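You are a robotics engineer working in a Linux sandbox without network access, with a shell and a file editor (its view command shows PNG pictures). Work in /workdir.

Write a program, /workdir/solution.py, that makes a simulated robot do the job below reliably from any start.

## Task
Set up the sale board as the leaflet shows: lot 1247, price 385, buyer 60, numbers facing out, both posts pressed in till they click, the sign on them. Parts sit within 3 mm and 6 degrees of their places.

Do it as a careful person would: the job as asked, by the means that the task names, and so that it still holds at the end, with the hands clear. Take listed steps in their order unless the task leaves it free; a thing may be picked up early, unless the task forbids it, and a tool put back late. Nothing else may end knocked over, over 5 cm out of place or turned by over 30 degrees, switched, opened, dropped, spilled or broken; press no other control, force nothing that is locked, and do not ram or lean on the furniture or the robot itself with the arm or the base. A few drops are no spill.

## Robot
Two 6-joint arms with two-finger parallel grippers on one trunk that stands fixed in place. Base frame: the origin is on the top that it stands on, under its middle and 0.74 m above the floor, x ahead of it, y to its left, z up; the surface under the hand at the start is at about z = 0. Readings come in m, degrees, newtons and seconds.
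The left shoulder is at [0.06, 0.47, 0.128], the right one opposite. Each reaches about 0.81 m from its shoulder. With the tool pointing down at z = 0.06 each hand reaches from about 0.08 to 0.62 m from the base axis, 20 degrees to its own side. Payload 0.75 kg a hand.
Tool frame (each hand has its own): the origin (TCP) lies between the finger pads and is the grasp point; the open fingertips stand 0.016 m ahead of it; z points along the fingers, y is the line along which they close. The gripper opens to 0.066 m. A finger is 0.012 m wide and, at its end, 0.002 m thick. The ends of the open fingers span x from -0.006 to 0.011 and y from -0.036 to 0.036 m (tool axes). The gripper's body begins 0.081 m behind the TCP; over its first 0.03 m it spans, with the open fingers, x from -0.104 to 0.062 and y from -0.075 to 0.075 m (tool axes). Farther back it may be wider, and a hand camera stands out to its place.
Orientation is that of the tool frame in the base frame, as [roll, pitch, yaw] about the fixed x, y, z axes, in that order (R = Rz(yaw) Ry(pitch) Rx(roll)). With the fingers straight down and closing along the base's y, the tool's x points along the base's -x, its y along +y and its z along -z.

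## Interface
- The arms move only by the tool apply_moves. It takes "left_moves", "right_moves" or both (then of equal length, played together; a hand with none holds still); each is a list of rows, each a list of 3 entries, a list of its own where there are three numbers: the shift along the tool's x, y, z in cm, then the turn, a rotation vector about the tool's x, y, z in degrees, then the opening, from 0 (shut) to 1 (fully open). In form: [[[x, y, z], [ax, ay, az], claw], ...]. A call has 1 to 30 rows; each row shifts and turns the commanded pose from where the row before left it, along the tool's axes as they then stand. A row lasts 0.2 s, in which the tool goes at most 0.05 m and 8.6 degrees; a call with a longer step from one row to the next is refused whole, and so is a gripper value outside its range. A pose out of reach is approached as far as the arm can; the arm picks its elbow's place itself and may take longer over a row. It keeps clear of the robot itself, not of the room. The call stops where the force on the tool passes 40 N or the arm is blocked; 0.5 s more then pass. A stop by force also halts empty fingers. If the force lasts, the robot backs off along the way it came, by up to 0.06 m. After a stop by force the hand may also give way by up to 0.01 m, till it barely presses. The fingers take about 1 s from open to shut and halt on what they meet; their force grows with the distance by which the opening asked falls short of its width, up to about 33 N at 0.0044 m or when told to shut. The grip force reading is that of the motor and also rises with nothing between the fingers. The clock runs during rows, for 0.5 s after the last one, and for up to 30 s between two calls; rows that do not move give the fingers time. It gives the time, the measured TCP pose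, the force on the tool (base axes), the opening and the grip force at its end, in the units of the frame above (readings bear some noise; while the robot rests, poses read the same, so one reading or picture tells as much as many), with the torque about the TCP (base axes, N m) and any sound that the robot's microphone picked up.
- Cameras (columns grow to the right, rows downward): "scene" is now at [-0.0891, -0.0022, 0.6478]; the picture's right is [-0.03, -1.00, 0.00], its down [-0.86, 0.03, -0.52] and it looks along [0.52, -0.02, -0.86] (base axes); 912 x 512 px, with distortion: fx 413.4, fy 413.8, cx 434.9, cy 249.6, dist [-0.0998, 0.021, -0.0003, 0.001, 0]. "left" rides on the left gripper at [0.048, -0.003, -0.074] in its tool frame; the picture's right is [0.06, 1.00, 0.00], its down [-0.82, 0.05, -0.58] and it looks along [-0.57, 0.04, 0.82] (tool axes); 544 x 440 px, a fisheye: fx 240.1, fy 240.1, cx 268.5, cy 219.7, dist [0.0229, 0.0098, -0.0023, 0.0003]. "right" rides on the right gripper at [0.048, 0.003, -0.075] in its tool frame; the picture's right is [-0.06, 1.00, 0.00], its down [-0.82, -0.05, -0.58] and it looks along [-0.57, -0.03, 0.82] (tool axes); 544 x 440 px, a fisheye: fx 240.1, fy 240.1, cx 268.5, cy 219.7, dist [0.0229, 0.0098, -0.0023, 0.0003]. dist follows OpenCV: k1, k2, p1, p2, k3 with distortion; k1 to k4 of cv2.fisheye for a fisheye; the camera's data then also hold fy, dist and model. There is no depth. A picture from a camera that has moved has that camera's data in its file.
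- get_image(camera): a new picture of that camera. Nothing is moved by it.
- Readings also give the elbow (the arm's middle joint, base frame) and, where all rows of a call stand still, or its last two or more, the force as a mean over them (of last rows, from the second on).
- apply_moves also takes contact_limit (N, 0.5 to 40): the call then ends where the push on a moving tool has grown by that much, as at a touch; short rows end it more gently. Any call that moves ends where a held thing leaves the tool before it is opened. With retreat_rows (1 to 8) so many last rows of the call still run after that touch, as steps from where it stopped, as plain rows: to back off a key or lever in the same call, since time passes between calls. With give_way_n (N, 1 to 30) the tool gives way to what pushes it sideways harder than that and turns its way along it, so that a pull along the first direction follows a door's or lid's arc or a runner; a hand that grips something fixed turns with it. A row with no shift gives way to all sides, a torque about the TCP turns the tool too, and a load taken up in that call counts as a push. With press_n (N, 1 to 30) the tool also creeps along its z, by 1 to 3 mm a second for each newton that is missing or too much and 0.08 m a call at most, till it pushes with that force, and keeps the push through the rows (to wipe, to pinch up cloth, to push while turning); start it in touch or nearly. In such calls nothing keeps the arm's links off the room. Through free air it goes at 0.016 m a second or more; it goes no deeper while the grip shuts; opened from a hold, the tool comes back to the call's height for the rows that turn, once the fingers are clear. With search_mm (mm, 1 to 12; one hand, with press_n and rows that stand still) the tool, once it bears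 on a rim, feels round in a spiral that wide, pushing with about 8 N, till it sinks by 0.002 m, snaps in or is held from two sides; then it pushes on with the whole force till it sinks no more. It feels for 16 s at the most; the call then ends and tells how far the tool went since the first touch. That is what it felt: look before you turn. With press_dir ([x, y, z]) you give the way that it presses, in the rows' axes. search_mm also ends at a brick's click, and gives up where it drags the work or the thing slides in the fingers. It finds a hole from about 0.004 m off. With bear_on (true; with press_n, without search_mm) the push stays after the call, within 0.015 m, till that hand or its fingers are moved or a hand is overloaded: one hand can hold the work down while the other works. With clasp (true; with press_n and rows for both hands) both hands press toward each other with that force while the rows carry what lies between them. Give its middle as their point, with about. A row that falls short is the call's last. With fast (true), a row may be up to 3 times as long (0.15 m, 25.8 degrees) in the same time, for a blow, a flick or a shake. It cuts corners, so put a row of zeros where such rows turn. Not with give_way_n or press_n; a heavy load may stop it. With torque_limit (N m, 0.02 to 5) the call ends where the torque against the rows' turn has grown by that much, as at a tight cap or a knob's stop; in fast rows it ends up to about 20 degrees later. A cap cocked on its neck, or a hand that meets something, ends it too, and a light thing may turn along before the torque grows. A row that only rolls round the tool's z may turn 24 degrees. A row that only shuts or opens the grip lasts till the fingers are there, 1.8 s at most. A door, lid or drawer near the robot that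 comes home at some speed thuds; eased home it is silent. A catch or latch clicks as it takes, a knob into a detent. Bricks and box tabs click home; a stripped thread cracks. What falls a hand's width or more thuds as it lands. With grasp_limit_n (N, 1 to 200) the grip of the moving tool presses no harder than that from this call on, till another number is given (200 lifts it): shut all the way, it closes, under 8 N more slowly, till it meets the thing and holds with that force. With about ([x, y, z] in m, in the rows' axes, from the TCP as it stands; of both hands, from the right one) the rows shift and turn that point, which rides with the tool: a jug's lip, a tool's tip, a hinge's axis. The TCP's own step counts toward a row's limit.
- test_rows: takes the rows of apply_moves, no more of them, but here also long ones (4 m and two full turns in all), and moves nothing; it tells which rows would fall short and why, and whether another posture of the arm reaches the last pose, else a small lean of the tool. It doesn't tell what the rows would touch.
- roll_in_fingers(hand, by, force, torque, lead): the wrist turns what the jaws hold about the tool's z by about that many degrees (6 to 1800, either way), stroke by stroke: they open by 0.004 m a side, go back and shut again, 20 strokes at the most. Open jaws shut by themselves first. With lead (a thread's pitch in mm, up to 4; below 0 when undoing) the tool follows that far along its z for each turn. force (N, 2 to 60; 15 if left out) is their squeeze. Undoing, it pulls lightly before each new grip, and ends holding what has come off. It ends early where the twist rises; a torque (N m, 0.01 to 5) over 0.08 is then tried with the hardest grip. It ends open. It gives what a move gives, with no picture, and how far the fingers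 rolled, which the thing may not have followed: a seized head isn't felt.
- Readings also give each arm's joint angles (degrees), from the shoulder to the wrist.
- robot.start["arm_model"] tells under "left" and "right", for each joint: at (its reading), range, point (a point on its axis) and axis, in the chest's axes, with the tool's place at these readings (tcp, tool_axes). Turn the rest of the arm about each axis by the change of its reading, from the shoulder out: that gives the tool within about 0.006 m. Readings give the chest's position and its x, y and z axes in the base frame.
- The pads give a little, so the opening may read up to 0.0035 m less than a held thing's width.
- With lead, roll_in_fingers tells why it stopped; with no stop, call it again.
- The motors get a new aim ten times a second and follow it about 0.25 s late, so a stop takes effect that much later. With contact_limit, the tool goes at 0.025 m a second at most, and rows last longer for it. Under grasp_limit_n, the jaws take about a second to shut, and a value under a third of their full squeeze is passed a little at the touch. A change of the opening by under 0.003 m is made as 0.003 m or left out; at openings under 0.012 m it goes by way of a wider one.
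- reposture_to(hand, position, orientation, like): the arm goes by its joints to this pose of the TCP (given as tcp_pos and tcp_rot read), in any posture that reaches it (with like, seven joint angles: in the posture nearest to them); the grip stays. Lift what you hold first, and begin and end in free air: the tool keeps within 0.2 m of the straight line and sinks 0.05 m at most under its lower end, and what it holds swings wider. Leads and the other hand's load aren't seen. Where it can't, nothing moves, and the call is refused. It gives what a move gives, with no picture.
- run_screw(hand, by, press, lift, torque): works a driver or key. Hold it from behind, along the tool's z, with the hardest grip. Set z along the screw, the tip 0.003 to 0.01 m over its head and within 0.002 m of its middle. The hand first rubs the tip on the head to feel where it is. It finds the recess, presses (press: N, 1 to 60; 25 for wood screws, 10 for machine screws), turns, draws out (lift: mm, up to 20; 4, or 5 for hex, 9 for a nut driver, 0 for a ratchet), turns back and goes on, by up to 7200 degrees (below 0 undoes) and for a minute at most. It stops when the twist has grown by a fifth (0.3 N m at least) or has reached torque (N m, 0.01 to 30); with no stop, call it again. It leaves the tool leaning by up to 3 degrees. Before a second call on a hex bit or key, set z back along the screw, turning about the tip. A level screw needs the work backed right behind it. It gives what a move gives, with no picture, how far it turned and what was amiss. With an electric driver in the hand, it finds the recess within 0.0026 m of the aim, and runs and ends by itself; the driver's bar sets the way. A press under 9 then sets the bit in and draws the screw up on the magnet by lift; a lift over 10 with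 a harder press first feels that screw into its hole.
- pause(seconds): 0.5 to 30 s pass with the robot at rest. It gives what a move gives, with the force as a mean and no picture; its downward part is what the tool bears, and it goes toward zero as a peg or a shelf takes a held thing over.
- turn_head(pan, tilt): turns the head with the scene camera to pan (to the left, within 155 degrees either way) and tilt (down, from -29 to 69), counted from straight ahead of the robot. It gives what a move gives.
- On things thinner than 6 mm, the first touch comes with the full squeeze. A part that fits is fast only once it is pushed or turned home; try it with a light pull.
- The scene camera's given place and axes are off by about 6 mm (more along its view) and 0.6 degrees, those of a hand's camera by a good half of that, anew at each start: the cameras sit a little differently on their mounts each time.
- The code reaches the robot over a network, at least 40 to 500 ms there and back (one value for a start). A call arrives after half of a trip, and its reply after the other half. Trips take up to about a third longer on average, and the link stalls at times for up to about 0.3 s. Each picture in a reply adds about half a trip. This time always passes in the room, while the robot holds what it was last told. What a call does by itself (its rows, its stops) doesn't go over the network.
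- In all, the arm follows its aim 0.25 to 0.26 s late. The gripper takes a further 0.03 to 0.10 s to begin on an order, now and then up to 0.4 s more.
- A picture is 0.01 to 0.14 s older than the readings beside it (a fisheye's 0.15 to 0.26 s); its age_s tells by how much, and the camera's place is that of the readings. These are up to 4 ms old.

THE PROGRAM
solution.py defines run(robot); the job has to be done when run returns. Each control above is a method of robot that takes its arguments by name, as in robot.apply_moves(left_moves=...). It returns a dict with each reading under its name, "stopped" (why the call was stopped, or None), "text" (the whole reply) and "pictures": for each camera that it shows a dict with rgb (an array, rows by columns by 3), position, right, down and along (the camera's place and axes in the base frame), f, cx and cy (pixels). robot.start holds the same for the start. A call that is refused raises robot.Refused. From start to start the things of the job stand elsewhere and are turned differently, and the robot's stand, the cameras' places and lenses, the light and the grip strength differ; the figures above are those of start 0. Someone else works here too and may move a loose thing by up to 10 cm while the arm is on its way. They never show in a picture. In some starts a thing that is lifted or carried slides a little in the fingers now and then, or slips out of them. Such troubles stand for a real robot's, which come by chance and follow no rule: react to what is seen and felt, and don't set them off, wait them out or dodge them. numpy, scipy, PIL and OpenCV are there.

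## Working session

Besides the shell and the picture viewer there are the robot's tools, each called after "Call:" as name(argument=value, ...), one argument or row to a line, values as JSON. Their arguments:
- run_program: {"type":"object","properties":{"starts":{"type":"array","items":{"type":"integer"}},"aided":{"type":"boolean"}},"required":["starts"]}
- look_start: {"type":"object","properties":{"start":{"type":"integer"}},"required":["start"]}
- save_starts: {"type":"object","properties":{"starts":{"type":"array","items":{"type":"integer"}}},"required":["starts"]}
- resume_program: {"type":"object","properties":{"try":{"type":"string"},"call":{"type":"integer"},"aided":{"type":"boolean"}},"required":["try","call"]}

Start 0 reads:
t: 0.0
left_tcp_pos: [0.3954, 0.4696, 0.2413]
left_tcp_rot: [179.9, -0.9, 180.0]
left_wrist_force: [0.0, -0.5, 0.1]
left_moment: [0.03, 0.03, 0.0]
left_gripper_width: 0.066
left_grasp_force: 0.1
left_joint angles: [0.2, -3.9, 0.0, 92.1, -0.1, 92.8, 0.1]
left_elbow: [0.099, 0.47, 0.431]
right_tcp_pos: [0.3448, -0.3678, 0.2465]
right_tcp_rot: [-179.8, -0.6, -179.9]
right_wrist_force: [0.3, -0.4, -0.4]
right_moment: [-0.01, 0.01, 0.02]
right_gripper_width: 0.066
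right_grasp_force: 0.1
right_joint angles: [19.7, -10.3, 0.0, 98.0, 0.0, 93.0, 19.6]
right_elbow: [0.065, -0.4679, 0.4341]
chest position: [0.0, 0.0001, 0.128]
chest axes: [[1.0, 0.0004, 0.0], [-0.0004, 1.0, 0.0], [0.0, 0.0, 1.0]]
head pan, tilt: [-1.8, 58.9]
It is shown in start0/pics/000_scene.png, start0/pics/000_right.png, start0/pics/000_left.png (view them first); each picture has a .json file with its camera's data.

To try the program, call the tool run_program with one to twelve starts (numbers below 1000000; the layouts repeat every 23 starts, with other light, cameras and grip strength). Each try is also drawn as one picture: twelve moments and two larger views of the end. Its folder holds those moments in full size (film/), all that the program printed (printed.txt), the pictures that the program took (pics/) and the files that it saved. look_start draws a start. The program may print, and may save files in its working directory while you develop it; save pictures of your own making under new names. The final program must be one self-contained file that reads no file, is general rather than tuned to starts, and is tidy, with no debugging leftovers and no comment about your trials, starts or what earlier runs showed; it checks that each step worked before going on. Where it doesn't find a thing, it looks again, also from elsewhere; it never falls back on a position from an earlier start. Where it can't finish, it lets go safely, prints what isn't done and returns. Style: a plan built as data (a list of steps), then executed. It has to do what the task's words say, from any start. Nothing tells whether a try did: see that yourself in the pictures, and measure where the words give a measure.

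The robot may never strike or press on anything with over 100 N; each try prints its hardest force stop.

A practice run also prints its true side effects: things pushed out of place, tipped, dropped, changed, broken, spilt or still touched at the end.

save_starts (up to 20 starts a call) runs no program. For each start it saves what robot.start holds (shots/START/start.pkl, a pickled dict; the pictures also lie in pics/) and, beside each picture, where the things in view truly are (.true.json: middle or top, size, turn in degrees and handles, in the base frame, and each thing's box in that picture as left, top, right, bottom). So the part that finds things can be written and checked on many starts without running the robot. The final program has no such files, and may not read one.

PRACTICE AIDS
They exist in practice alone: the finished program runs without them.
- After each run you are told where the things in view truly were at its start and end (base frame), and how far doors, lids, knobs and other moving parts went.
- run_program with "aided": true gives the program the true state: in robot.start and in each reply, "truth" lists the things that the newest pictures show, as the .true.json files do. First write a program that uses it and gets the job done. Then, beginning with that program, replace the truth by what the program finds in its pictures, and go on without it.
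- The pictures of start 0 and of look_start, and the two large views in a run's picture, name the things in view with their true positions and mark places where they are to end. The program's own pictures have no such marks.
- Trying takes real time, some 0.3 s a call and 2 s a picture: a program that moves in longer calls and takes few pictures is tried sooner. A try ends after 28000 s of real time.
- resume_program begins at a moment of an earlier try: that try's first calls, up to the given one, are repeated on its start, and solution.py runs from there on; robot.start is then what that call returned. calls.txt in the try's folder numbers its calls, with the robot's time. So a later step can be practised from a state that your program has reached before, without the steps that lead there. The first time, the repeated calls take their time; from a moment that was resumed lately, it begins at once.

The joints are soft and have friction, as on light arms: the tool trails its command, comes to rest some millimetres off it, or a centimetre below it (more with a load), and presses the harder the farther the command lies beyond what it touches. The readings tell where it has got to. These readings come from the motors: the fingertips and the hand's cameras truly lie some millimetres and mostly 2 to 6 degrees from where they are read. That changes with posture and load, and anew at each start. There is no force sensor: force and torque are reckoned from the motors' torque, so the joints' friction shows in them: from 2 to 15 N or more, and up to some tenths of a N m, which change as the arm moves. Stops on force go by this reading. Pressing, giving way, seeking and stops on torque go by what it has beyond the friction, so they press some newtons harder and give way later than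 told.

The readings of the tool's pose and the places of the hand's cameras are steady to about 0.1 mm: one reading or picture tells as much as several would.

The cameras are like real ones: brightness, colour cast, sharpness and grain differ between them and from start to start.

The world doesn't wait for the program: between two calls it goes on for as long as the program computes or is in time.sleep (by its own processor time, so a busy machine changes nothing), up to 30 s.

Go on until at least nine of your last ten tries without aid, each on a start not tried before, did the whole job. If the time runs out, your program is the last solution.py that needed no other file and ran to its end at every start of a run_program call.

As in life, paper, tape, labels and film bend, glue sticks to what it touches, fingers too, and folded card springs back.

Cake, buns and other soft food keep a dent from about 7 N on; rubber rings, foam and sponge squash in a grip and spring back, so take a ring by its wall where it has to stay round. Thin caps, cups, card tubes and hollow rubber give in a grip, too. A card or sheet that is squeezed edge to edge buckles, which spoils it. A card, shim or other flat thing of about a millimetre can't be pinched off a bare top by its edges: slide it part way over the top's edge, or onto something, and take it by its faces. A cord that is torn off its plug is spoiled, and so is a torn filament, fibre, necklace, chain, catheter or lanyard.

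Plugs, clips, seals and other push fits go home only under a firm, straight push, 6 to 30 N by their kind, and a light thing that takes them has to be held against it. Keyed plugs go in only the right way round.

```bash
cd /workdir; ls -laR . | head -50; cat start0/pics/*.json; nproc; free -g; python3 -c "import cv2, scipy, numpy; print(cv2.__version__, scipy.__version__, numpy.__version__)"; pip list 2>/dev/null
```

```text
.:
total 16
drwxr-xr-x  4 agent agent 4096 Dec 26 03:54 .
drwxr-xr-x 22 root  root  4096 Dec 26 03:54 ..
drwxr-xr-x  2 agent agent 4096 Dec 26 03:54 pics
drwxr-xr-x  3 agent agent 4096 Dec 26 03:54 start0

./pics:
total 8
drwxr-xr-x 2 agent agent 4096 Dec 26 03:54 .
drwxr-xr-x 4 agent agent 4096 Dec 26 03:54 ..

./start0:
total 12
drwxr-xr-x 3 agent agent 4096 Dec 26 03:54 .
drwxr-xr-x 4 agent agent 4096 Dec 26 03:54 ..
drwxr-xr-x 2 agent agent 4096 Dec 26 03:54 pics

./start0/pics:
total 1280
drwxr-xr-x 2 agent agent   4096 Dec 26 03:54 .
drwxr-xr-x 3 agent agent   4096 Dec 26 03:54 ..
-rw-r--r-- 1 agent agent    274 Jan  1  1970 000_left.json
-rw-r--r-- 1 agent agent 362851 Jan  1  1970 000_left.png
-rw-r--r-- 1 agent agent    276 Jan  1  1970 000_right.json
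-rw-r--r-- 1 agent agent 365240 Jan  1  1970 000_right.png
-rw-r--r-- 1 agent agent    277 Jan  1  1970 000_scene.json
-rw-r--r-- 1 agent agent 556633 Jan  1  1970 000_scene.png
{"position": [0.3486, 0.4668, 0.3168], "right": [-0.0604, 0.9982, 0.0037], "down": [0.8253, 0.0479, 0.5626], "along": [0.5613, 0.0371, -0.8268], "f": 240.1, "cx": 268.5, "cy": 219.7, "fy": 240.1, "dist": [0.0229, 0.0098, -0.0023, 0.0003], "model": "fisheye", "age_s": 0.239}{"position": [0.298, -0.3651, 0.3219], "right": [0.0576, 0.9984, -0.0039], "down": [0.8225, -0.0452, 0.5669], "along": [0.5658, -0.0358, -0.8237], "f": 240.1, "cx": 268.5, "cy": 219.7, "fy": 240.1, "dist": [0.0229, 0.0098, -0.0023, 0.0003], "model": "fisheye", "age_s": 0.258}{"position": [-0.0891, -0.0022, 0.6478], "right": [-0.0312, -0.9995, 0.0], "down": [-0.8562, 0.0268, -0.516], "along": [0.5157, -0.0161, -0.8566], "f": 413.4, "cx": 434.9, "cy": 249.6, "fy": 413.8, "dist": [-0.0998, 0.021, -0.0003, 0.001, 0], "model": "radial", "age_s": 0.038}2
               total        used        free      shared  buff/cache   available
Mem:               3           0           3           0           0           3
Swap:              0           0           0
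4.12.0 1.16.1 2.3.5
```

View /workdir/start0/pics/000_scene.png

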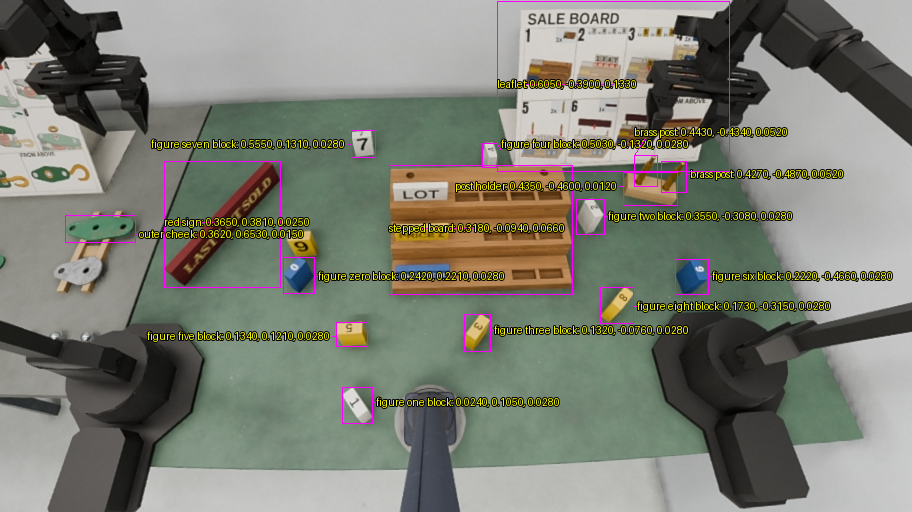

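View /workdir/start0/pics/000_right.png

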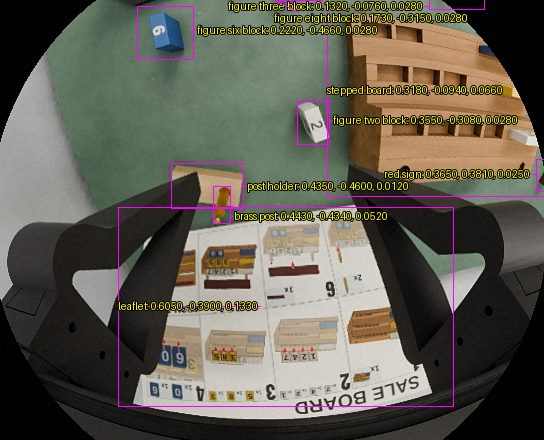

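View /workdir/start0/pics/000_left.png

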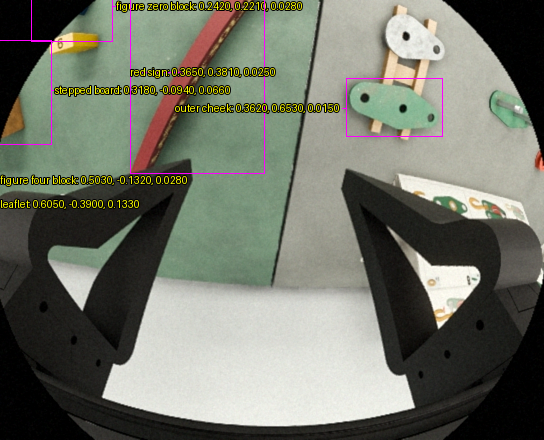

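Call:
save_starts(
  starts=[0,1,2,3,4,5,6,7,8,9,10,11],
)

```text
shots/0: start.pkl, pics/000_scene.true.json, pics/000_right.true.json, pics/000_left.true.json
shots/1: start.pkl, pics/000_scene.true.json, pics/000_right.true.json, pics/000_left.true.json
shots/2: start.pkl, pics/000_scene.true.json, pics/000_right.true.json, pics/000_left.true.json
shots/3: start.pkl, pics/000_scene.true.json, pics/000_right.true.json, pics/000_left.true.json
shots/4: start.pkl, pics/000_scene.true.json, pics/000_right.true.json, pics/000_left.true.json
shots/5: start.pkl, pics/000_scene.true.json, pics/000_right.true.json, pics/000_left.true.json
shots/6: start.pkl, pics/000_scene.true.json, pics/000_right.true.json, pics/000_left.true.json
shots/7: start.pkl, pics/000_scene.true.json, pics/000_right.true.json, pics/000_left.true.json
shots/8: start.pkl, pics/000_scene.true.json, pics/000_right.true.json, pics/000_left.true.json
shots/9: start.pkl, pics/000_scene.true.json, pics/000_right.true.json, pics/000_left.true.json
shots/10: start.pkl, pics/000_scene.true.json, pics/000_right.true.json, pics/000_left.true.json
shots/11: start.pkl, pics/000_scene.true.json, pics/000_right.true.json, pics/000_left.true.json
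```

Call:
look_start(
  start=1,
)

```text
t: 0.0
left_tcp_pos: [0.2858, 0.0343, 0.2439]
left_tcp_rot: [179.2, -0.5, 179.6]
left_wrist_force: [0.2, -0.8, 0.3]
left_moment: [0.04, 0.03, 0.0]
left_gripper_width: 0.066
left_grasp_force: 0.1
left_joint angles: [62.6, 31.8, 0.0, 40.3, 0.1, 108.9, 62.1]
left_elbow: [0.1561, 0.2851, 0.3519]
right_tcp_pos: [0.2902, -0.2017, 0.2846]
right_tcp_rot: [-179.5, -0.5, -179.7]
right_wrist_force: [0.0, -0.6, -0.5]
right_moment: [-0.04, 0.0, 0.0]
right_gripper_width: 0.066
right_grasp_force: 0.0
right_joint angles: [49.3, 0.3, 0.0, 78.8, 0.1, 101.6, 49.0]
right_elbow: [0.1002, -0.4242, 0.428]
chest position: [-0.0, 0.0, 0.1281]
chest axes: [[1.0, 0.0004, 0.0], [-0.0004, 1.0, 0.0], [0.0, 0.0, 1.0]]
head pan, tilt: [2.7, 56.5]
pictures: runs/002_start1/pics/000_scene.png, runs/002_start1/pics/000_right.png, runs/002_start1/pics/000_left.png
```

```bash
cd /workdir; ls -R shots/0; cat shots/0/pics/000_scene.true.json; echo; python3 -c "
import pickle
s=pickle.load(open('shots/0/start.pkl','rb'))
for k,v in s.items():
    if k=='pictures':
        for c,p in v.items():
            print(c,{a:(b if a!='rgb' else b.shape) for a,b in p.items()})
    else: print(k,':',v)
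"
```

```text
shots/0:
pics
start.pkl

shots/0/pics:
000_left.json
000_left.png
000_left.true.json
000_right.json
000_right.png
000_right.true.json
000_scene.json
000_scene.png
000_scene.true.json
{"time_s": 0.0, "things": [{"name": "stepped board", "centre": [0.318, -0.094, 0.066], "size": [0.31, 0.2, 0.132], "yaw": -90.0, "tilt": 0, "foot_top_z": [0.0, 0.132], "box": [389, 165, 572, 294]}, {"name": "figure three block", "centre": [0.132, -0.076, 0.028], "size": [0.04, 0.018, 0.056], "yaw": 142.0, "tilt": 0, "foot_top_z": [0.0, 0.056], "box": [464, 314, 490, 351]}, {"name": "figure one block", "centre": [0.024, 0.105, 0.028], "size": [0.04, 0.018, 0.056], "yaw": -144.0, "tilt": 0, "foot_top_z": [0.0, 0.056], "box": [342, 387, 372, 423]}, {"name": "figure zero block", "centre": [0.242, 0.221, 0.028], "size": [0.04, 0.018, 0.056], "yaw": 148.0, "tilt": 0, "foot_top_z": [0.0, 0.056], "box": [283, 257, 314, 293]}, {"name": "figure seven block", "centre": [0.555, 0.131, 0.028], "size": [0.04, 0.018, 0.056], "yaw": -82.0, "tilt": 0, "foot_top_z": [0.0, 0.056], "box": [351, 130, 375, 157]}, {"name": "figure five block", "centre": [0.134, 0.121, 0.028], "size": [0.04, 0.018, 0.056], "yaw": 92.0, "tilt": 0, "foot_top_z": [0.0, 0.056], "box": [336, 322, 367, 346]}, {"name": "figure four block", "centre": [0.503, -0.132, 0.028], "size": [0.04, 0.018, 0.056], "yaw": 8.0, "tilt": 0, "foot_top_z": [0.0, 0.056], "box": [482, 143, 497, 167]}, {"name": "figure six block", "centre": [0.222, -0.466, 0.028], "size": [0.04, 0.018, 0.056], "yaw": 2.0, "tilt": 0, "foot_top_z": [0.0, 0.056], "box": [675, 259, 708, 294]}, {"name": "figure eight block", "centre": [0.173, -0.315, 0.028], "size": [0.04, 0.018, 0.056], "yaw": 134.0, "tilt": 0, "foot_top_z": [0.0, 0.056], "box": [600, 287, 633, 323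]}, {"name": "figure two block", "centre": [0.355, -0.308, 0.028], "size": [0.04, 0.018, 0.056], "yaw": 17.0, "tilt": 0, "foot_top_z": [0.0, 0.056], "box": [576, 199, 604, 234]}, {"name": "red sign", "centre": [0.365, 0.381, 0.025], "size": [0.28, 0.018, 0.05], "yaw": 151.0, "tilt": 0, "foot_top_z": [0.0, 0.05], "box": [164, 161, 280, 287]}, {"name": "brass post", "centre": [0.443, -0.434, 0.052], "size": [0.014, 0.014, 0.095], "yaw": -106.0, "tilt": 0, "foot_top_z": [0.004, 0.099], "box": [634, 155, 657, 186]}, {"name": "brass post", "centre": [0.427, -0.487, 0.052], "size": [0.014, 0.014, 0.095], "yaw": -106.0, "tilt": 0, "foot_top_z": [0.004, 0.099], "box": [661, 161, 686, 192]}, {"name": "post holder", "centre": [0.435, -0.46, 0.012], "size": [0.1, 0.044, 0.024], "yaw": -106.0, "tilt": 0, "foot_top_z": [0.0, 0.024], "box": [623, 172, 677, 205]}, {"name": "outer cheek", "centre": [0.362, 0.653, 0.015], "size": [0.148, 0.06, 0.005], "yaw": -90.0, "tilt": 0, "foot_top_z": [0.012, 0.017], "box": [65, 215, 135, 242]}, {"name": "leaflet", "centre": [0.605, -0.39, 0.133], "size": [0.42, 0.193, 0.265], "yaw": -86.0, "tilt": 0, "foot_top_z": [0.0, 0.265], "box": [497, 1, 729, 171]}]}
stopped : None
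text : t: 0.0
left_tcp_pos: [0.3954, 0.4696, 0.2413]
left_tcp_rot: [179.9, -0.9, 180.0]
left_wrist_force: [0.0, -0.5, 0.1]
left_moment: [0.03, 0.03, 0.0]
left_gripper_width: 0.066
left_grasp_force: 0.1
left_joint angles: [0.2, -3.9, 0.0, 92.1, -0.1, 92.8, 0.1]
left_elbow: [0.099, 0.47, 0.431]
right_tcp_pos: [0.3448, -0.3678, 0.2465]
right_tcp_rot: [-179.8, -0.6, -179.9]
right_wrist_force: [0.3, -0.4, -0.4]
right_moment: [-0.01, 0.01, 0.02]
right_gripper_width: 0.066
right_grasp_force: 0.1
right_joint angles: [19.7, -10.3, 0.0, 98.0, 0.0, 93.0, 19.6]
right_elbow: [0.065, -0.4679, 0.4341]
chest position: [0.0, 0.0001, 0.128]
chest axes: [[1.0, 0.0004, 0.0], [-0.0004, 1.0, 0.0], [0.0, 0.0, 1.0]]
head pan, tilt: [-1.8, 58.9]
t : 0.0
left_tcp_pos : [0.3954, 0.4696, 0.2413]
left_tcp_rot : [179.9, -0.9, 180.0]
left_wrist_force : [0.0, -0.5, 0.1]
left_moment : [0.03, 0.03, 0.0]
left_gripper_width : 0.066
left_grasp_force : 0.1
left_joint angles : [0.2, -3.9, 0.0, 92.1, -0.1, 92.8, 0.1]
left_elbow : [0.099, 0.47, 0.431]
right_tcp_pos : [0.3448, -0.3678, 0.2465]
right_tcp_rot : [-179.8, -0.6, -179.9]
right_wrist_force : [0.3, -0.4, -0.4]
right_moment : [-0.01, 0.01, 0.02]
right_gripper_width : 0.066
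right_grasp_force : 0.1
right_joint angles : [19.7, -10.3, 0.0, 98.0, 0.0, 93.0, 19.6]
right_elbow : [0.065, -0.4679, 0.4341]
chest position : [0.0, 0.0001, 0.128]
chest axes : [[1.0, 0.0004, 0.0], [-0.0004, 1.0, 0.0], [0.0, 0.0, 1.0]]
head pan, tilt : [-1.8, 58.9]
scene {'position': array([-0.0891, -0.0022,  0.6478]), 'right': array([-0.0312, -0.9995,  0.    ]), 'down': array([-0.8562,  0.0268, -0.516 ]), 'along': array([ 0.5157, -0.0161, -0.8566]), 'f': 413.4, 'cx': 434.9, 'cy': 249.6, 'fy': 413.8, 'dist': array([-0.0998,  0.021 , -0.0003,  0.001 ,  0.    ]), 'model': 'radial', 'age_s': 0.038, 'rgb': (512, 912, 3)}
right {'position': array([ 0.298 , -0.3651,  0.3219]), 'right': array([ 0.0576,  0.9984, -0.0039]), 'down': array([ 0.8225, -0.0452,  0.5669]), 'along': array([ 0.5658, -0.0358, -0.8237]), 'f': 240.1, 'cx': 268.5, 'cy': 219.7, 'fy': 240.1, 'dist': array([ 0.0229,  0.0098, -0.0023,  0.0003]), 'model': 'fisheye', 'age_s': 0.258, 'rgb': (440, 544, 3)}
left {'position': array([0.3486, 0.4668, 0.3168]), 'right': array([-0.0604,  0.9982,  0.0037]), 'down': array([0.8253, 0.0479, 0.5626]), 'along': array([ 0.5613,  0.0371, -0.8268]), 'f': 240.1, 'cx': 268.5, 'cy': 219.7, 'fy': 240.1, 'dist': array([ 0.0229,  0.0098, -0.0023,  0.0003]), 'model': 'fisheye', 'age_s': 0.239, 'rgb': (440, 544, 3)}
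arm_model : {'left': {'at': [0.16, -3.91, 0.0, 92.07, -0.11, 92.75, 0.14], 'range': [[-175.0, 175.0], [-104.0, 70.0], [0.0, 0.0], [2.0, 178.0], [-175.0, 175.0], [-105.0, 126.0], [-175.0, 175.0]], 'point': [[0.06, 0.47, -0.048], [0.06, 0.47, 0.0], [0.06, 0.47, 0.0], [0.099, 0.4699, 0.3034], [0.2989, 0.4693, 0.3098], [0.3988, 0.469, 0.313], [0.3971, 0.4692, 0.2083]], 'axis': [[0.0, 0.0, -1.0], [0.0028, 1.0, 0.0], [0.0, 0.0, 0.0], [0.0028, 1.0, 0.0], [-0.9995, 0.0028, -0.0321], [0.0028, 1.0, 0.0019], [0.0159, -0.002, 0.9999]], 'slides': [False, False, False, False, False, False, False], 'tcp': [0.3957, 0.4694, 0.1133], 'tool_axes': [[-0.9999, -0.0005, 0.0151], [-0.0004, 1.0, 0.002], [-0.0151, 0.002, -0.9999]]}, 'right': {'at': [19.73, -10.33, 0.0, 97.96, 0.01, 93.02, 19.56], 'range': [[-175.0, 175.0], [-104.0, 70.0], [0.0, 0.0], [2.0, 178.0], [-175.0, 175.0], [-105.0, 126.0], [-175.0, 175.0]], 'point': [[0.06, -0.47, -0.048], [0.06, -0.47, 0.0], [0.06, -0.47, 0.0], [0.0645, -0.4684, 0.3059], [0.2526, -0.4009, 0.3141], [0.3467, -0.3672, 0.3183], [0.3455, -0.3676, 0.2135]], 'axis': [[0.0, 0.0, 1.0], [-0.3376, 0.9413, 0.0], [0.0, 0.0, 0.0], [-0.3376, 0.9413, 0.0], [0.9405, 0.3373, 0.0414], [-0.3376, 0.9413, 0.0001], [-0.0106, -0.0037, -0.9999]], 'slides': [False, False, False, False, False, False, False], 'tcp': [0.3446, -0.3679, 0.1185], 'tool_axes': [[-0.9999, -0.0021, 0.0098], [-0.0021, 1.0, -0.0036], [-0.0098, -0.0037, -0.9999]]}}
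```

View /workdir/runs/002_start1/pics/000_scene.png

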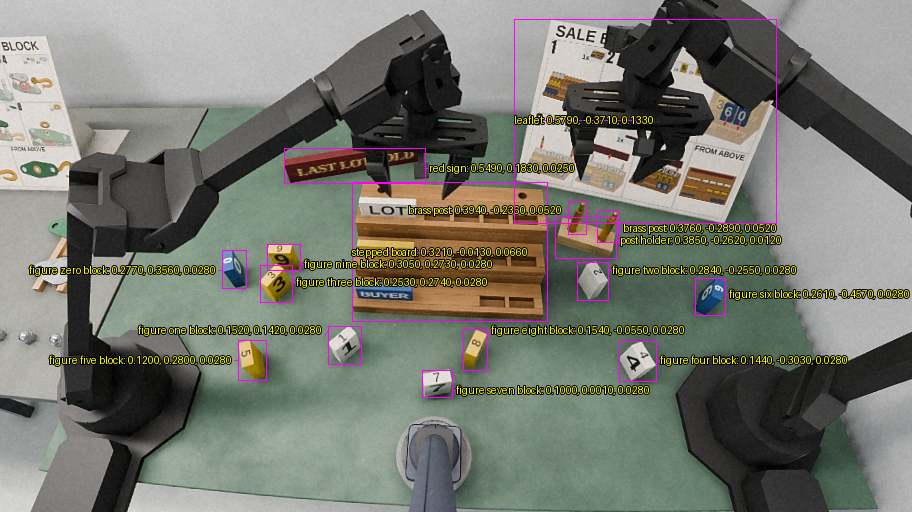

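Call:
save_starts(
  starts=[12,13,14,15,16,17,18,19,20,21,22],
)

```text
shots/12: start.pkl, pics/000_scene.true.json, pics/000_right.true.json, pics/000_left.true.json
shots/13: start.pkl, pics/000_scene.true.json, pics/000_right.true.json, pics/000_left.true.json
shots/14: start.pkl, pics/000_scene.true.json, pics/000_right.true.json, pics/000_left.true.json
shots/15: start.pkl, pics/000_scene.true.json, pics/000_right.true.json, pics/000_left.true.json
shots/16: start.pkl, pics/000_scene.true.json, pics/000_right.true.json, pics/000_left.true.json
shots/17: start.pkl, pics/000_scene.true.json, pics/000_right.true.json, pics/000_left.true.json
shots/18: start.pkl, pics/000_scene.true.json, pics/000_right.true.json, pics/000_left.true.json
shots/19: start.pkl, pics/000_scene.true.json, pics/000_right.true.json, pics/000_left.true.json
shots/20: start.pkl, pics/000_scene.true.json, pics/000_right.true.json, pics/000_left.true.json
shots/21: start.pkl, pics/000_scene.true.json, pics/000_right.true.json, pics/000_left.true.json
shots/22: start.pkl, pics/000_scene.true.json, pics/000_right.true.json, pics/000_left.true.json
```

```bash
cd /workdir; mkdir -p dev; cat > dev/mont.py <<'E'
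import pickle, cv2, numpy as np, sys
for k in range(0,23,4):
    ims=[]
    for i in range(k,k+4):
        if i<23:
            s=pickle.load(open(f'shots/{i}/start.pkl','rb'))
            im=s['pictures']['scene']['rgb'][:,:,::-1].copy()
            cv2.putText(im,str(i),(10,30),0,1,(0,0,255),2)
        else: im=np.zeros_like(ims[0])
        ims.append(im)
    cv2.imwrite(f'dev/m{k//4}.png',np.vstack([np.hstack(ims[:2]),np.hstack(ims[2:])]))
E
python3 dev/mont.py
python3 - <<'E'
import json
for i in range(23):
    th={}
    for c in ['scene','left','right']:
        for t in json.load(open(f'/workdir/shots/{i}/pics/000_{c}.true.json'))['things']:
            th[(t['name'],tuple(t['centre']))]=t
    print(i, '; '.join(f"{t['name'].replace('figure ','').replace(' block','')} {t['centre'][0]:.3f},{t['centre'][1]:.3f},{t['yaw']:.0f}"+(f" T{t['tilt']}" if t['tilt'] else '') for k,t in sorted(th.items())))
E
```

```text
0 brass post 0.427,-0.487,-106; brass post 0.443,-0.434,-106; eight 0.173,-0.315,134; five 0.134,0.121,92; four 0.503,-0.132,8; one 0.024,0.105,-144; seven 0.555,0.131,-82; six 0.222,-0.466,2; three 0.132,-0.076,142; two 0.355,-0.308,17; zero 0.242,0.221,148; leaflet 0.605,-0.390,-86; outer cheek 0.362,0.653,-90; post holder 0.435,-0.460,-106; red sign 0.365,0.381,151; stepped board 0.318,-0.094,-90
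1 brass post 0.376,-0.289,-108; brass post 0.394,-0.236,-108; eight 0.154,-0.055,-24; five 0.120,0.280,-156; four 0.144,-0.303,-159; nine 0.305,0.273,-87; one 0.152,0.142,-42; seven 0.100,0.001,-78; six 0.261,-0.457,153; three 0.253,0.274,-29; two 0.284,-0.255,22; zero 0.277,0.356,20; leaflet 0.579,-0.371,-102; post holder 0.385,-0.262,-108; red sign 0.549,0.183,106; stepped board 0.321,-0.013,-90
2 brass post 0.232,-0.237,-52; brass post 0.267,-0.281,-52; eight 0.131,-0.051,-48; five 0.034,0.157,38; four 0.155,-0.113,17; nine 0.255,0.323,-87; one 0.147,0.030,139; seven 0.354,0.429,132; six 0.090,-0.127,13; three 0.206,0.258,-168; two 0.360,-0.185,-55; zero 0.125,0.144,-9; leaflet 0.546,-0.296,-89; post holder 0.249,-0.259,-52; red sign 0.450,0.320,107; stepped board 0.351,0.047,-177
3 brass post 0.249,-0.335,-55; brass post 0.281,-0.380,-55; eight 0.128,-0.202,-67; five 0.487,0.273,-16; four 0.099,0.057,-84; nine 0.305,0.273,-87; one 0.139,0.083,103; seven 0.189,0.038,142; six 0.419,-0.418,-171; three 0.228,0.394,130; two 0.196,-0.226,-45; zero 0.487,0.327,-52; leaflet 0.622,-0.402,-92; post holder 0.265,-0.358,-55; red sign 0.398,0.162,-1; stepped board 0.390,-0.041,93
4 brass post 0.363,-0.227,-88; brass post 0.365,-0.283,-88; eight 0.273,-0.165,-2; five 0.309,0.079,-9; four 0.450,-0.220,-96; nine 0.305,0.273,-87; one 0.289,0.166,-73; seven 0.267,0.008,81; six 0.366,-0.438,174; three 0.153,0.048,-105; two 0.230,-0.228,102; zero 0.274,0.438,102; leaflet 0.612,-0.387,-90; post holder 0.364,-0.255,-88; red sign 0.545,0.266,-103; stepped board 0.537,-0.017,-1
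5 brass post 0.164,-0.332,-128; brass post 0.198,-0.287,-128; eight 0.145,-0.017,-107; five 0.194,0.392,152; four 0.297,-0.183,88; nine 0.255,0.323,-87; one 0.171,0.062,-102; seven 0.227,0.488,167; six 0.198,0.120,-30; three 0.092,0.040,59; two 0.233,-0.085,88; zero 0.165,0.229,-152; leaflet 0.543,-0.332,-87; post holder 0.181,-0.309,-128; red sign 0.440,0.306,58; stepped board 0.442,0.035,-168
6 brass post 0.314,-0.404,-94; brass post 0.318,-0.348,-94; eight 0.274,-0.274,-109; five 0.160,0.360,-53; four 0.203,-0.253,1; nine 0.305,0.273,-87; one 0.126,0.204,38; seven 0.545,0.130,41; six 0.335,-0.260,-42; three 0.300,0.207,179; two 0.413,-0.247,-104; zero 0.215,0.239,103; outer cheek 0.362,0.703,-90; post holder 0.316,-0.376,-94; red sign 0.373,0.284,100; stepped board 0.281,-0.036,31
7 brass post 0.377,-0.383,-88; brass post 0.379,-0.439,-88; eight 0.278,-0.255,60; five 0.254,0.381,144; four 0.156,-0.097,74; nine 0.305,0.273,-87; one 0.141,0.260,124; seven 0.484,-0.080,142; six 0.167,-0.302,19; three 0.371,0.334,-42; two 0.310,-0.484,-115; zero 0.272,0.180,-73; leaflet 0.577,-0.384,-91; post holder 0.378,-0.411,-88; red sign 0.523,0.232,-66; stepped board 0.296,-0.059,-90
8 brass post 0.206,-0.364,-90; brass post 0.206,-0.308,-90; eight 0.129,-0.270,144; five 0.309,0.259,53; four 0.251,-0.147,113; nine 0.255,0.323,-87; one 0.100,0.191,37; seven 0.203,0.351,179; six 0.342,-0.135,-143; three 0.122,-0.017,130; two 0.197,-0.130,15; zero 0.327,0.314,-174; leaflet 0.556,-0.297,-92; post holder 0.206,-0.336,-90; red sign 0.447,0.404,-4; stepped board 0.263,0.064,-90
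9 brass post 0.349,-0.268,-111; brass post 0.369,-0.215,-111; eight 0.012,-0.254,-106; five 0.191,0.333,90; four 0.329,-0.148,138; nine 0.305,0.273,-87; one 0.124,0.133,-3; seven 0.132,0.047,-170; six 0.409,-0.374,159; three 0.219,0.082,-72; two 0.100,-0.018,-47; zero 0.139,0.252,-30; leaflet 0.606,-0.350,-91; post holder 0.359,-0.241,-111; red sign 0.436,0.282,-117; stepped board 0.447,0.007,-2
10 brass post 0.400,-0.297,-51; brass post 0.436,-0.341,-51; eight 0.243,-0.238,-114; five 0.137,0.208,112; four 0.131,-0.226,105; nine 0.305,0.323,-87; one 0.389,0.463,-51; seven 0.258,0.503,-108; six 0.217,-0.308,-75; three 0.213,0.288,-56; two 0.390,-0.230,-168; zero 0.397,0.270,-22; leaflet 0.619,-0.347,-90; post holder 0.418,-0.319,-51; red sign 0.507,0.312,68; stepped board 0.315,-0.014,35
11 brass post 0.234,-0.273,-77; brass post 0.247,-0.328,-77; eight 0.205,-0.416,98; five 0.151,0.051,-50; four 0.389,-0.297,169; one 0.525,0.154,8; seven 0.129,-0.065,-63; six 0.287,-0.402,-158; three 0.155,-0.160,-170; two 0.316,-0.300,-106; zero 0.136,0.202,100; leaflet 0.546,-0.380,-88; outer cheek 0.312,0.653,-90; plate rest 0.265,0.655,-90; red sign 0.310,0.287,-91; stepped board 0.318,-0.069,87
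12 brass post 0.296,-0.338,-88; brass post 0.298,-0.394,-88; eight 0.232,-0.478,-34; five 0.130,0.329,150; four 0.429,-0.382,-108; nine 0.305,0.273,-87; one 0.366,0.316,74; seven 0.035,0.227,-10; six 0.099,-0.294,-106; three 0.225,0.240,-140; two 0.315,-0.203,-84; zero 0.302,0.421,7; leaflet 0.598,-0.388,-89; post holder 0.297,-0.366,-88; red sign 0.491,0.252,-60; stepped board 0.356,-0.046,3
13 brass post 0.297,-0.303,-77; brass post 0.310,-0.357,-77; eight 0.481,-0.187,32; five 0.305,0.134,95; four 0.167,-0.348,148; one 0.294,0.325,-91; seven 0.142,0.178,-167; six 0.215,-0.288,90; three 0.364,0.197,-92; two 0.127,-0.168,140; zero 0.187,0.304,93; middle cheek 0.265,0.659,-90; outer cheek 0.362,0.653,-90; post holder 0.304,-0.330,-77; red sign 0.520,0.198,-79; stepped board 0.299,-0.084,-88
14 brass post 0.171,-0.362,-52; brass post 0.205,-0.406,-52; eight 0.182,-0.178,27; five 0.144,0.357,177; four 0.424,-0.507,-27; nine 0.305,0.273,-87; one 0.147,0.068,-98; seven 0.240,0.300,9; six 0.357,-0.285,79; three 0.083,0.239,-100; two 0.391,-0.362,-71; zero 0.144,0.126,178; leaflet 0.629,-0.405,-90; post holder 0.188,-0.384,-52; red sign 0.458,0.309,-33; stepped board 0.409,-0.026,157
15 brass post 0.265,-0.384,-110; brass post 0.285,-0.332,-110; eight 0.422,-0.382,-26; five 0.145,0.069,-82; four 0.194,-0.175,-27; nine 0.305,0.273,-87; one 0.077,0.186,98; seven 0.208,0.289,146; six 0.089,-0.006,45; three 0.418,0.129,-138; two 0.177,-0.103,27; zero 0.249,0.159,154; leaflet 0.622,-0.366,-90; post holder 0.275,-0.358,-110; red sign 0.472,0.338,93; stepped board 0.376,-0.097,-83
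16 brass post 0.322,-0.426,-107; brass post 0.338,-0.372,-107; eight 0.221,-0.407,-83; five 0.247,0.182,165; four 0.359,-0.287,79; nine 0.305,0.273,-87; one 0.212,0.233,6; seven 0.381,-0.118,96; six 0.193,-0.283,-156; three 0.582,0.146,-73; two 0.110,-0.287,88; zero 0.082,0.104,-42; leaflet 0.548,-0.331,-86; post holder 0.330,-0.399,-107; red sign 0.245,0.370,-160; stepped board 0.241,-0.071,91
17 brass post 0.248,-0.329,-122; brass post 0.278,-0.281,-122; eight 0.294,-0.188,-38; five 0.121,0.190,121; four 0.398,-0.213,77; nine 0.255,0.323,-87; one 0.318,0.461,121; seven 0.194,0.324,59; six 0.144,-0.319,-27; three 0.110,0.025,42; two 0.162,-0.264,162; zero 0.410,0.243,-54; leaflet 0.570,-0.326,-91; post holder 0.263,-0.305,-122; red sign 0.518,0.303,81; stepped board 0.294,0.030,-95
18 brass post 0.328,-0.357,-103; brass post 0.341,-0.303,-103; eight 0.050,-0.090,106; five 0.159,0.261,92; four 0.417,-0.321,-133; nine 0.305,0.273,-87; one 0.167,0.102,-67; seven 0.273,0.391,-37; six 0.170,-0.336,-131; three 0.081,0.037,19; two 0.168,-0.266,12; zero 0.083,0.148,-25; leaflet 0.608,-0.348,-92; post holder 0.335,-0.330,-103; red sign 0.543,0.355,-79; stepped board 0.339,-0.043,-101
19 brass post 0.180,-0.394,-117; brass post 0.206,-0.344,-117; eight 0.323,-0.519,-136; five 0.148,0.363,-160; four 0.207,-0.246,42; one 0.277,0.152,20; seven 0.222,0.333,-19; six 0.386,-0.214,-161; three 0.565,0.082,15; two 0.360,-0.437,32; zero 0.274,0.078,24; outer cheek 0.362,0.653,-90; plate rest 0.315,0.655,-90; post holder 0.193,-0.369,-117; red sign 0.382,0.292,-87; stepped board 0.293,-0.074,177
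20 brass post 0.224,-0.330,-66; brass post 0.246,-0.382,-66; eight 0.358,-0.203,-122; five 0.343,0.299,49; four 0.398,-0.364,-66; one 0.118,0.353,-66; seven 0.284,0.317,51; six 0.295,-0.249,69; three 0.220,0.282,83; two 0.065,-0.235,-7; zero 0.036,0.172,31; leaflet 0.563,-0.447,-89; outer cheek 0.312,0.653,-90; post holder 0.235,-0.356,-66; red sign 0.414,0.133,14; stepped board 0.269,-0.056,3
21 brass post 0.236,-0.376,-106; brass post 0.252,-0.322,-106; eight 0.061,-0.120,-31; five 0.171,0.151,166; four 0.077,-0.340,48; nine 0.305,0.273,-87; one 0.163,0.069,125; seven 0.230,0.040,18; six 0.207,-0.197,125; three 0.452,0.214,110; two 0.401,-0.351,25; zero 0.587,0.252,105; leaflet 0.629,-0.405,-90; post holder 0.244,-0.349,-106; red sign 0.227,0.437,53; stepped board 0.393,-0.071,-88
22 brass post 0.349,-0.348,-90; brass post 0.349,-0.292,-90; eight 0.215,-0.206,-159; five 0.244,0.337,-93; four 0.385,-0.420,-32; nine 0.305,0.273,-87; one 0.130,0.106,88; seven 0.334,0.387,134; six 0.190,-0.370,3; three 0.222,0.252,63; two 0.276,-0.255,119; zero 0.028,0.311,-144; outer cheek 0.362,0.703,-90; post holder 0.349,-0.320,-90; red sign 0.526,0.264,-173; stepped board 0.359,0.015,99
```

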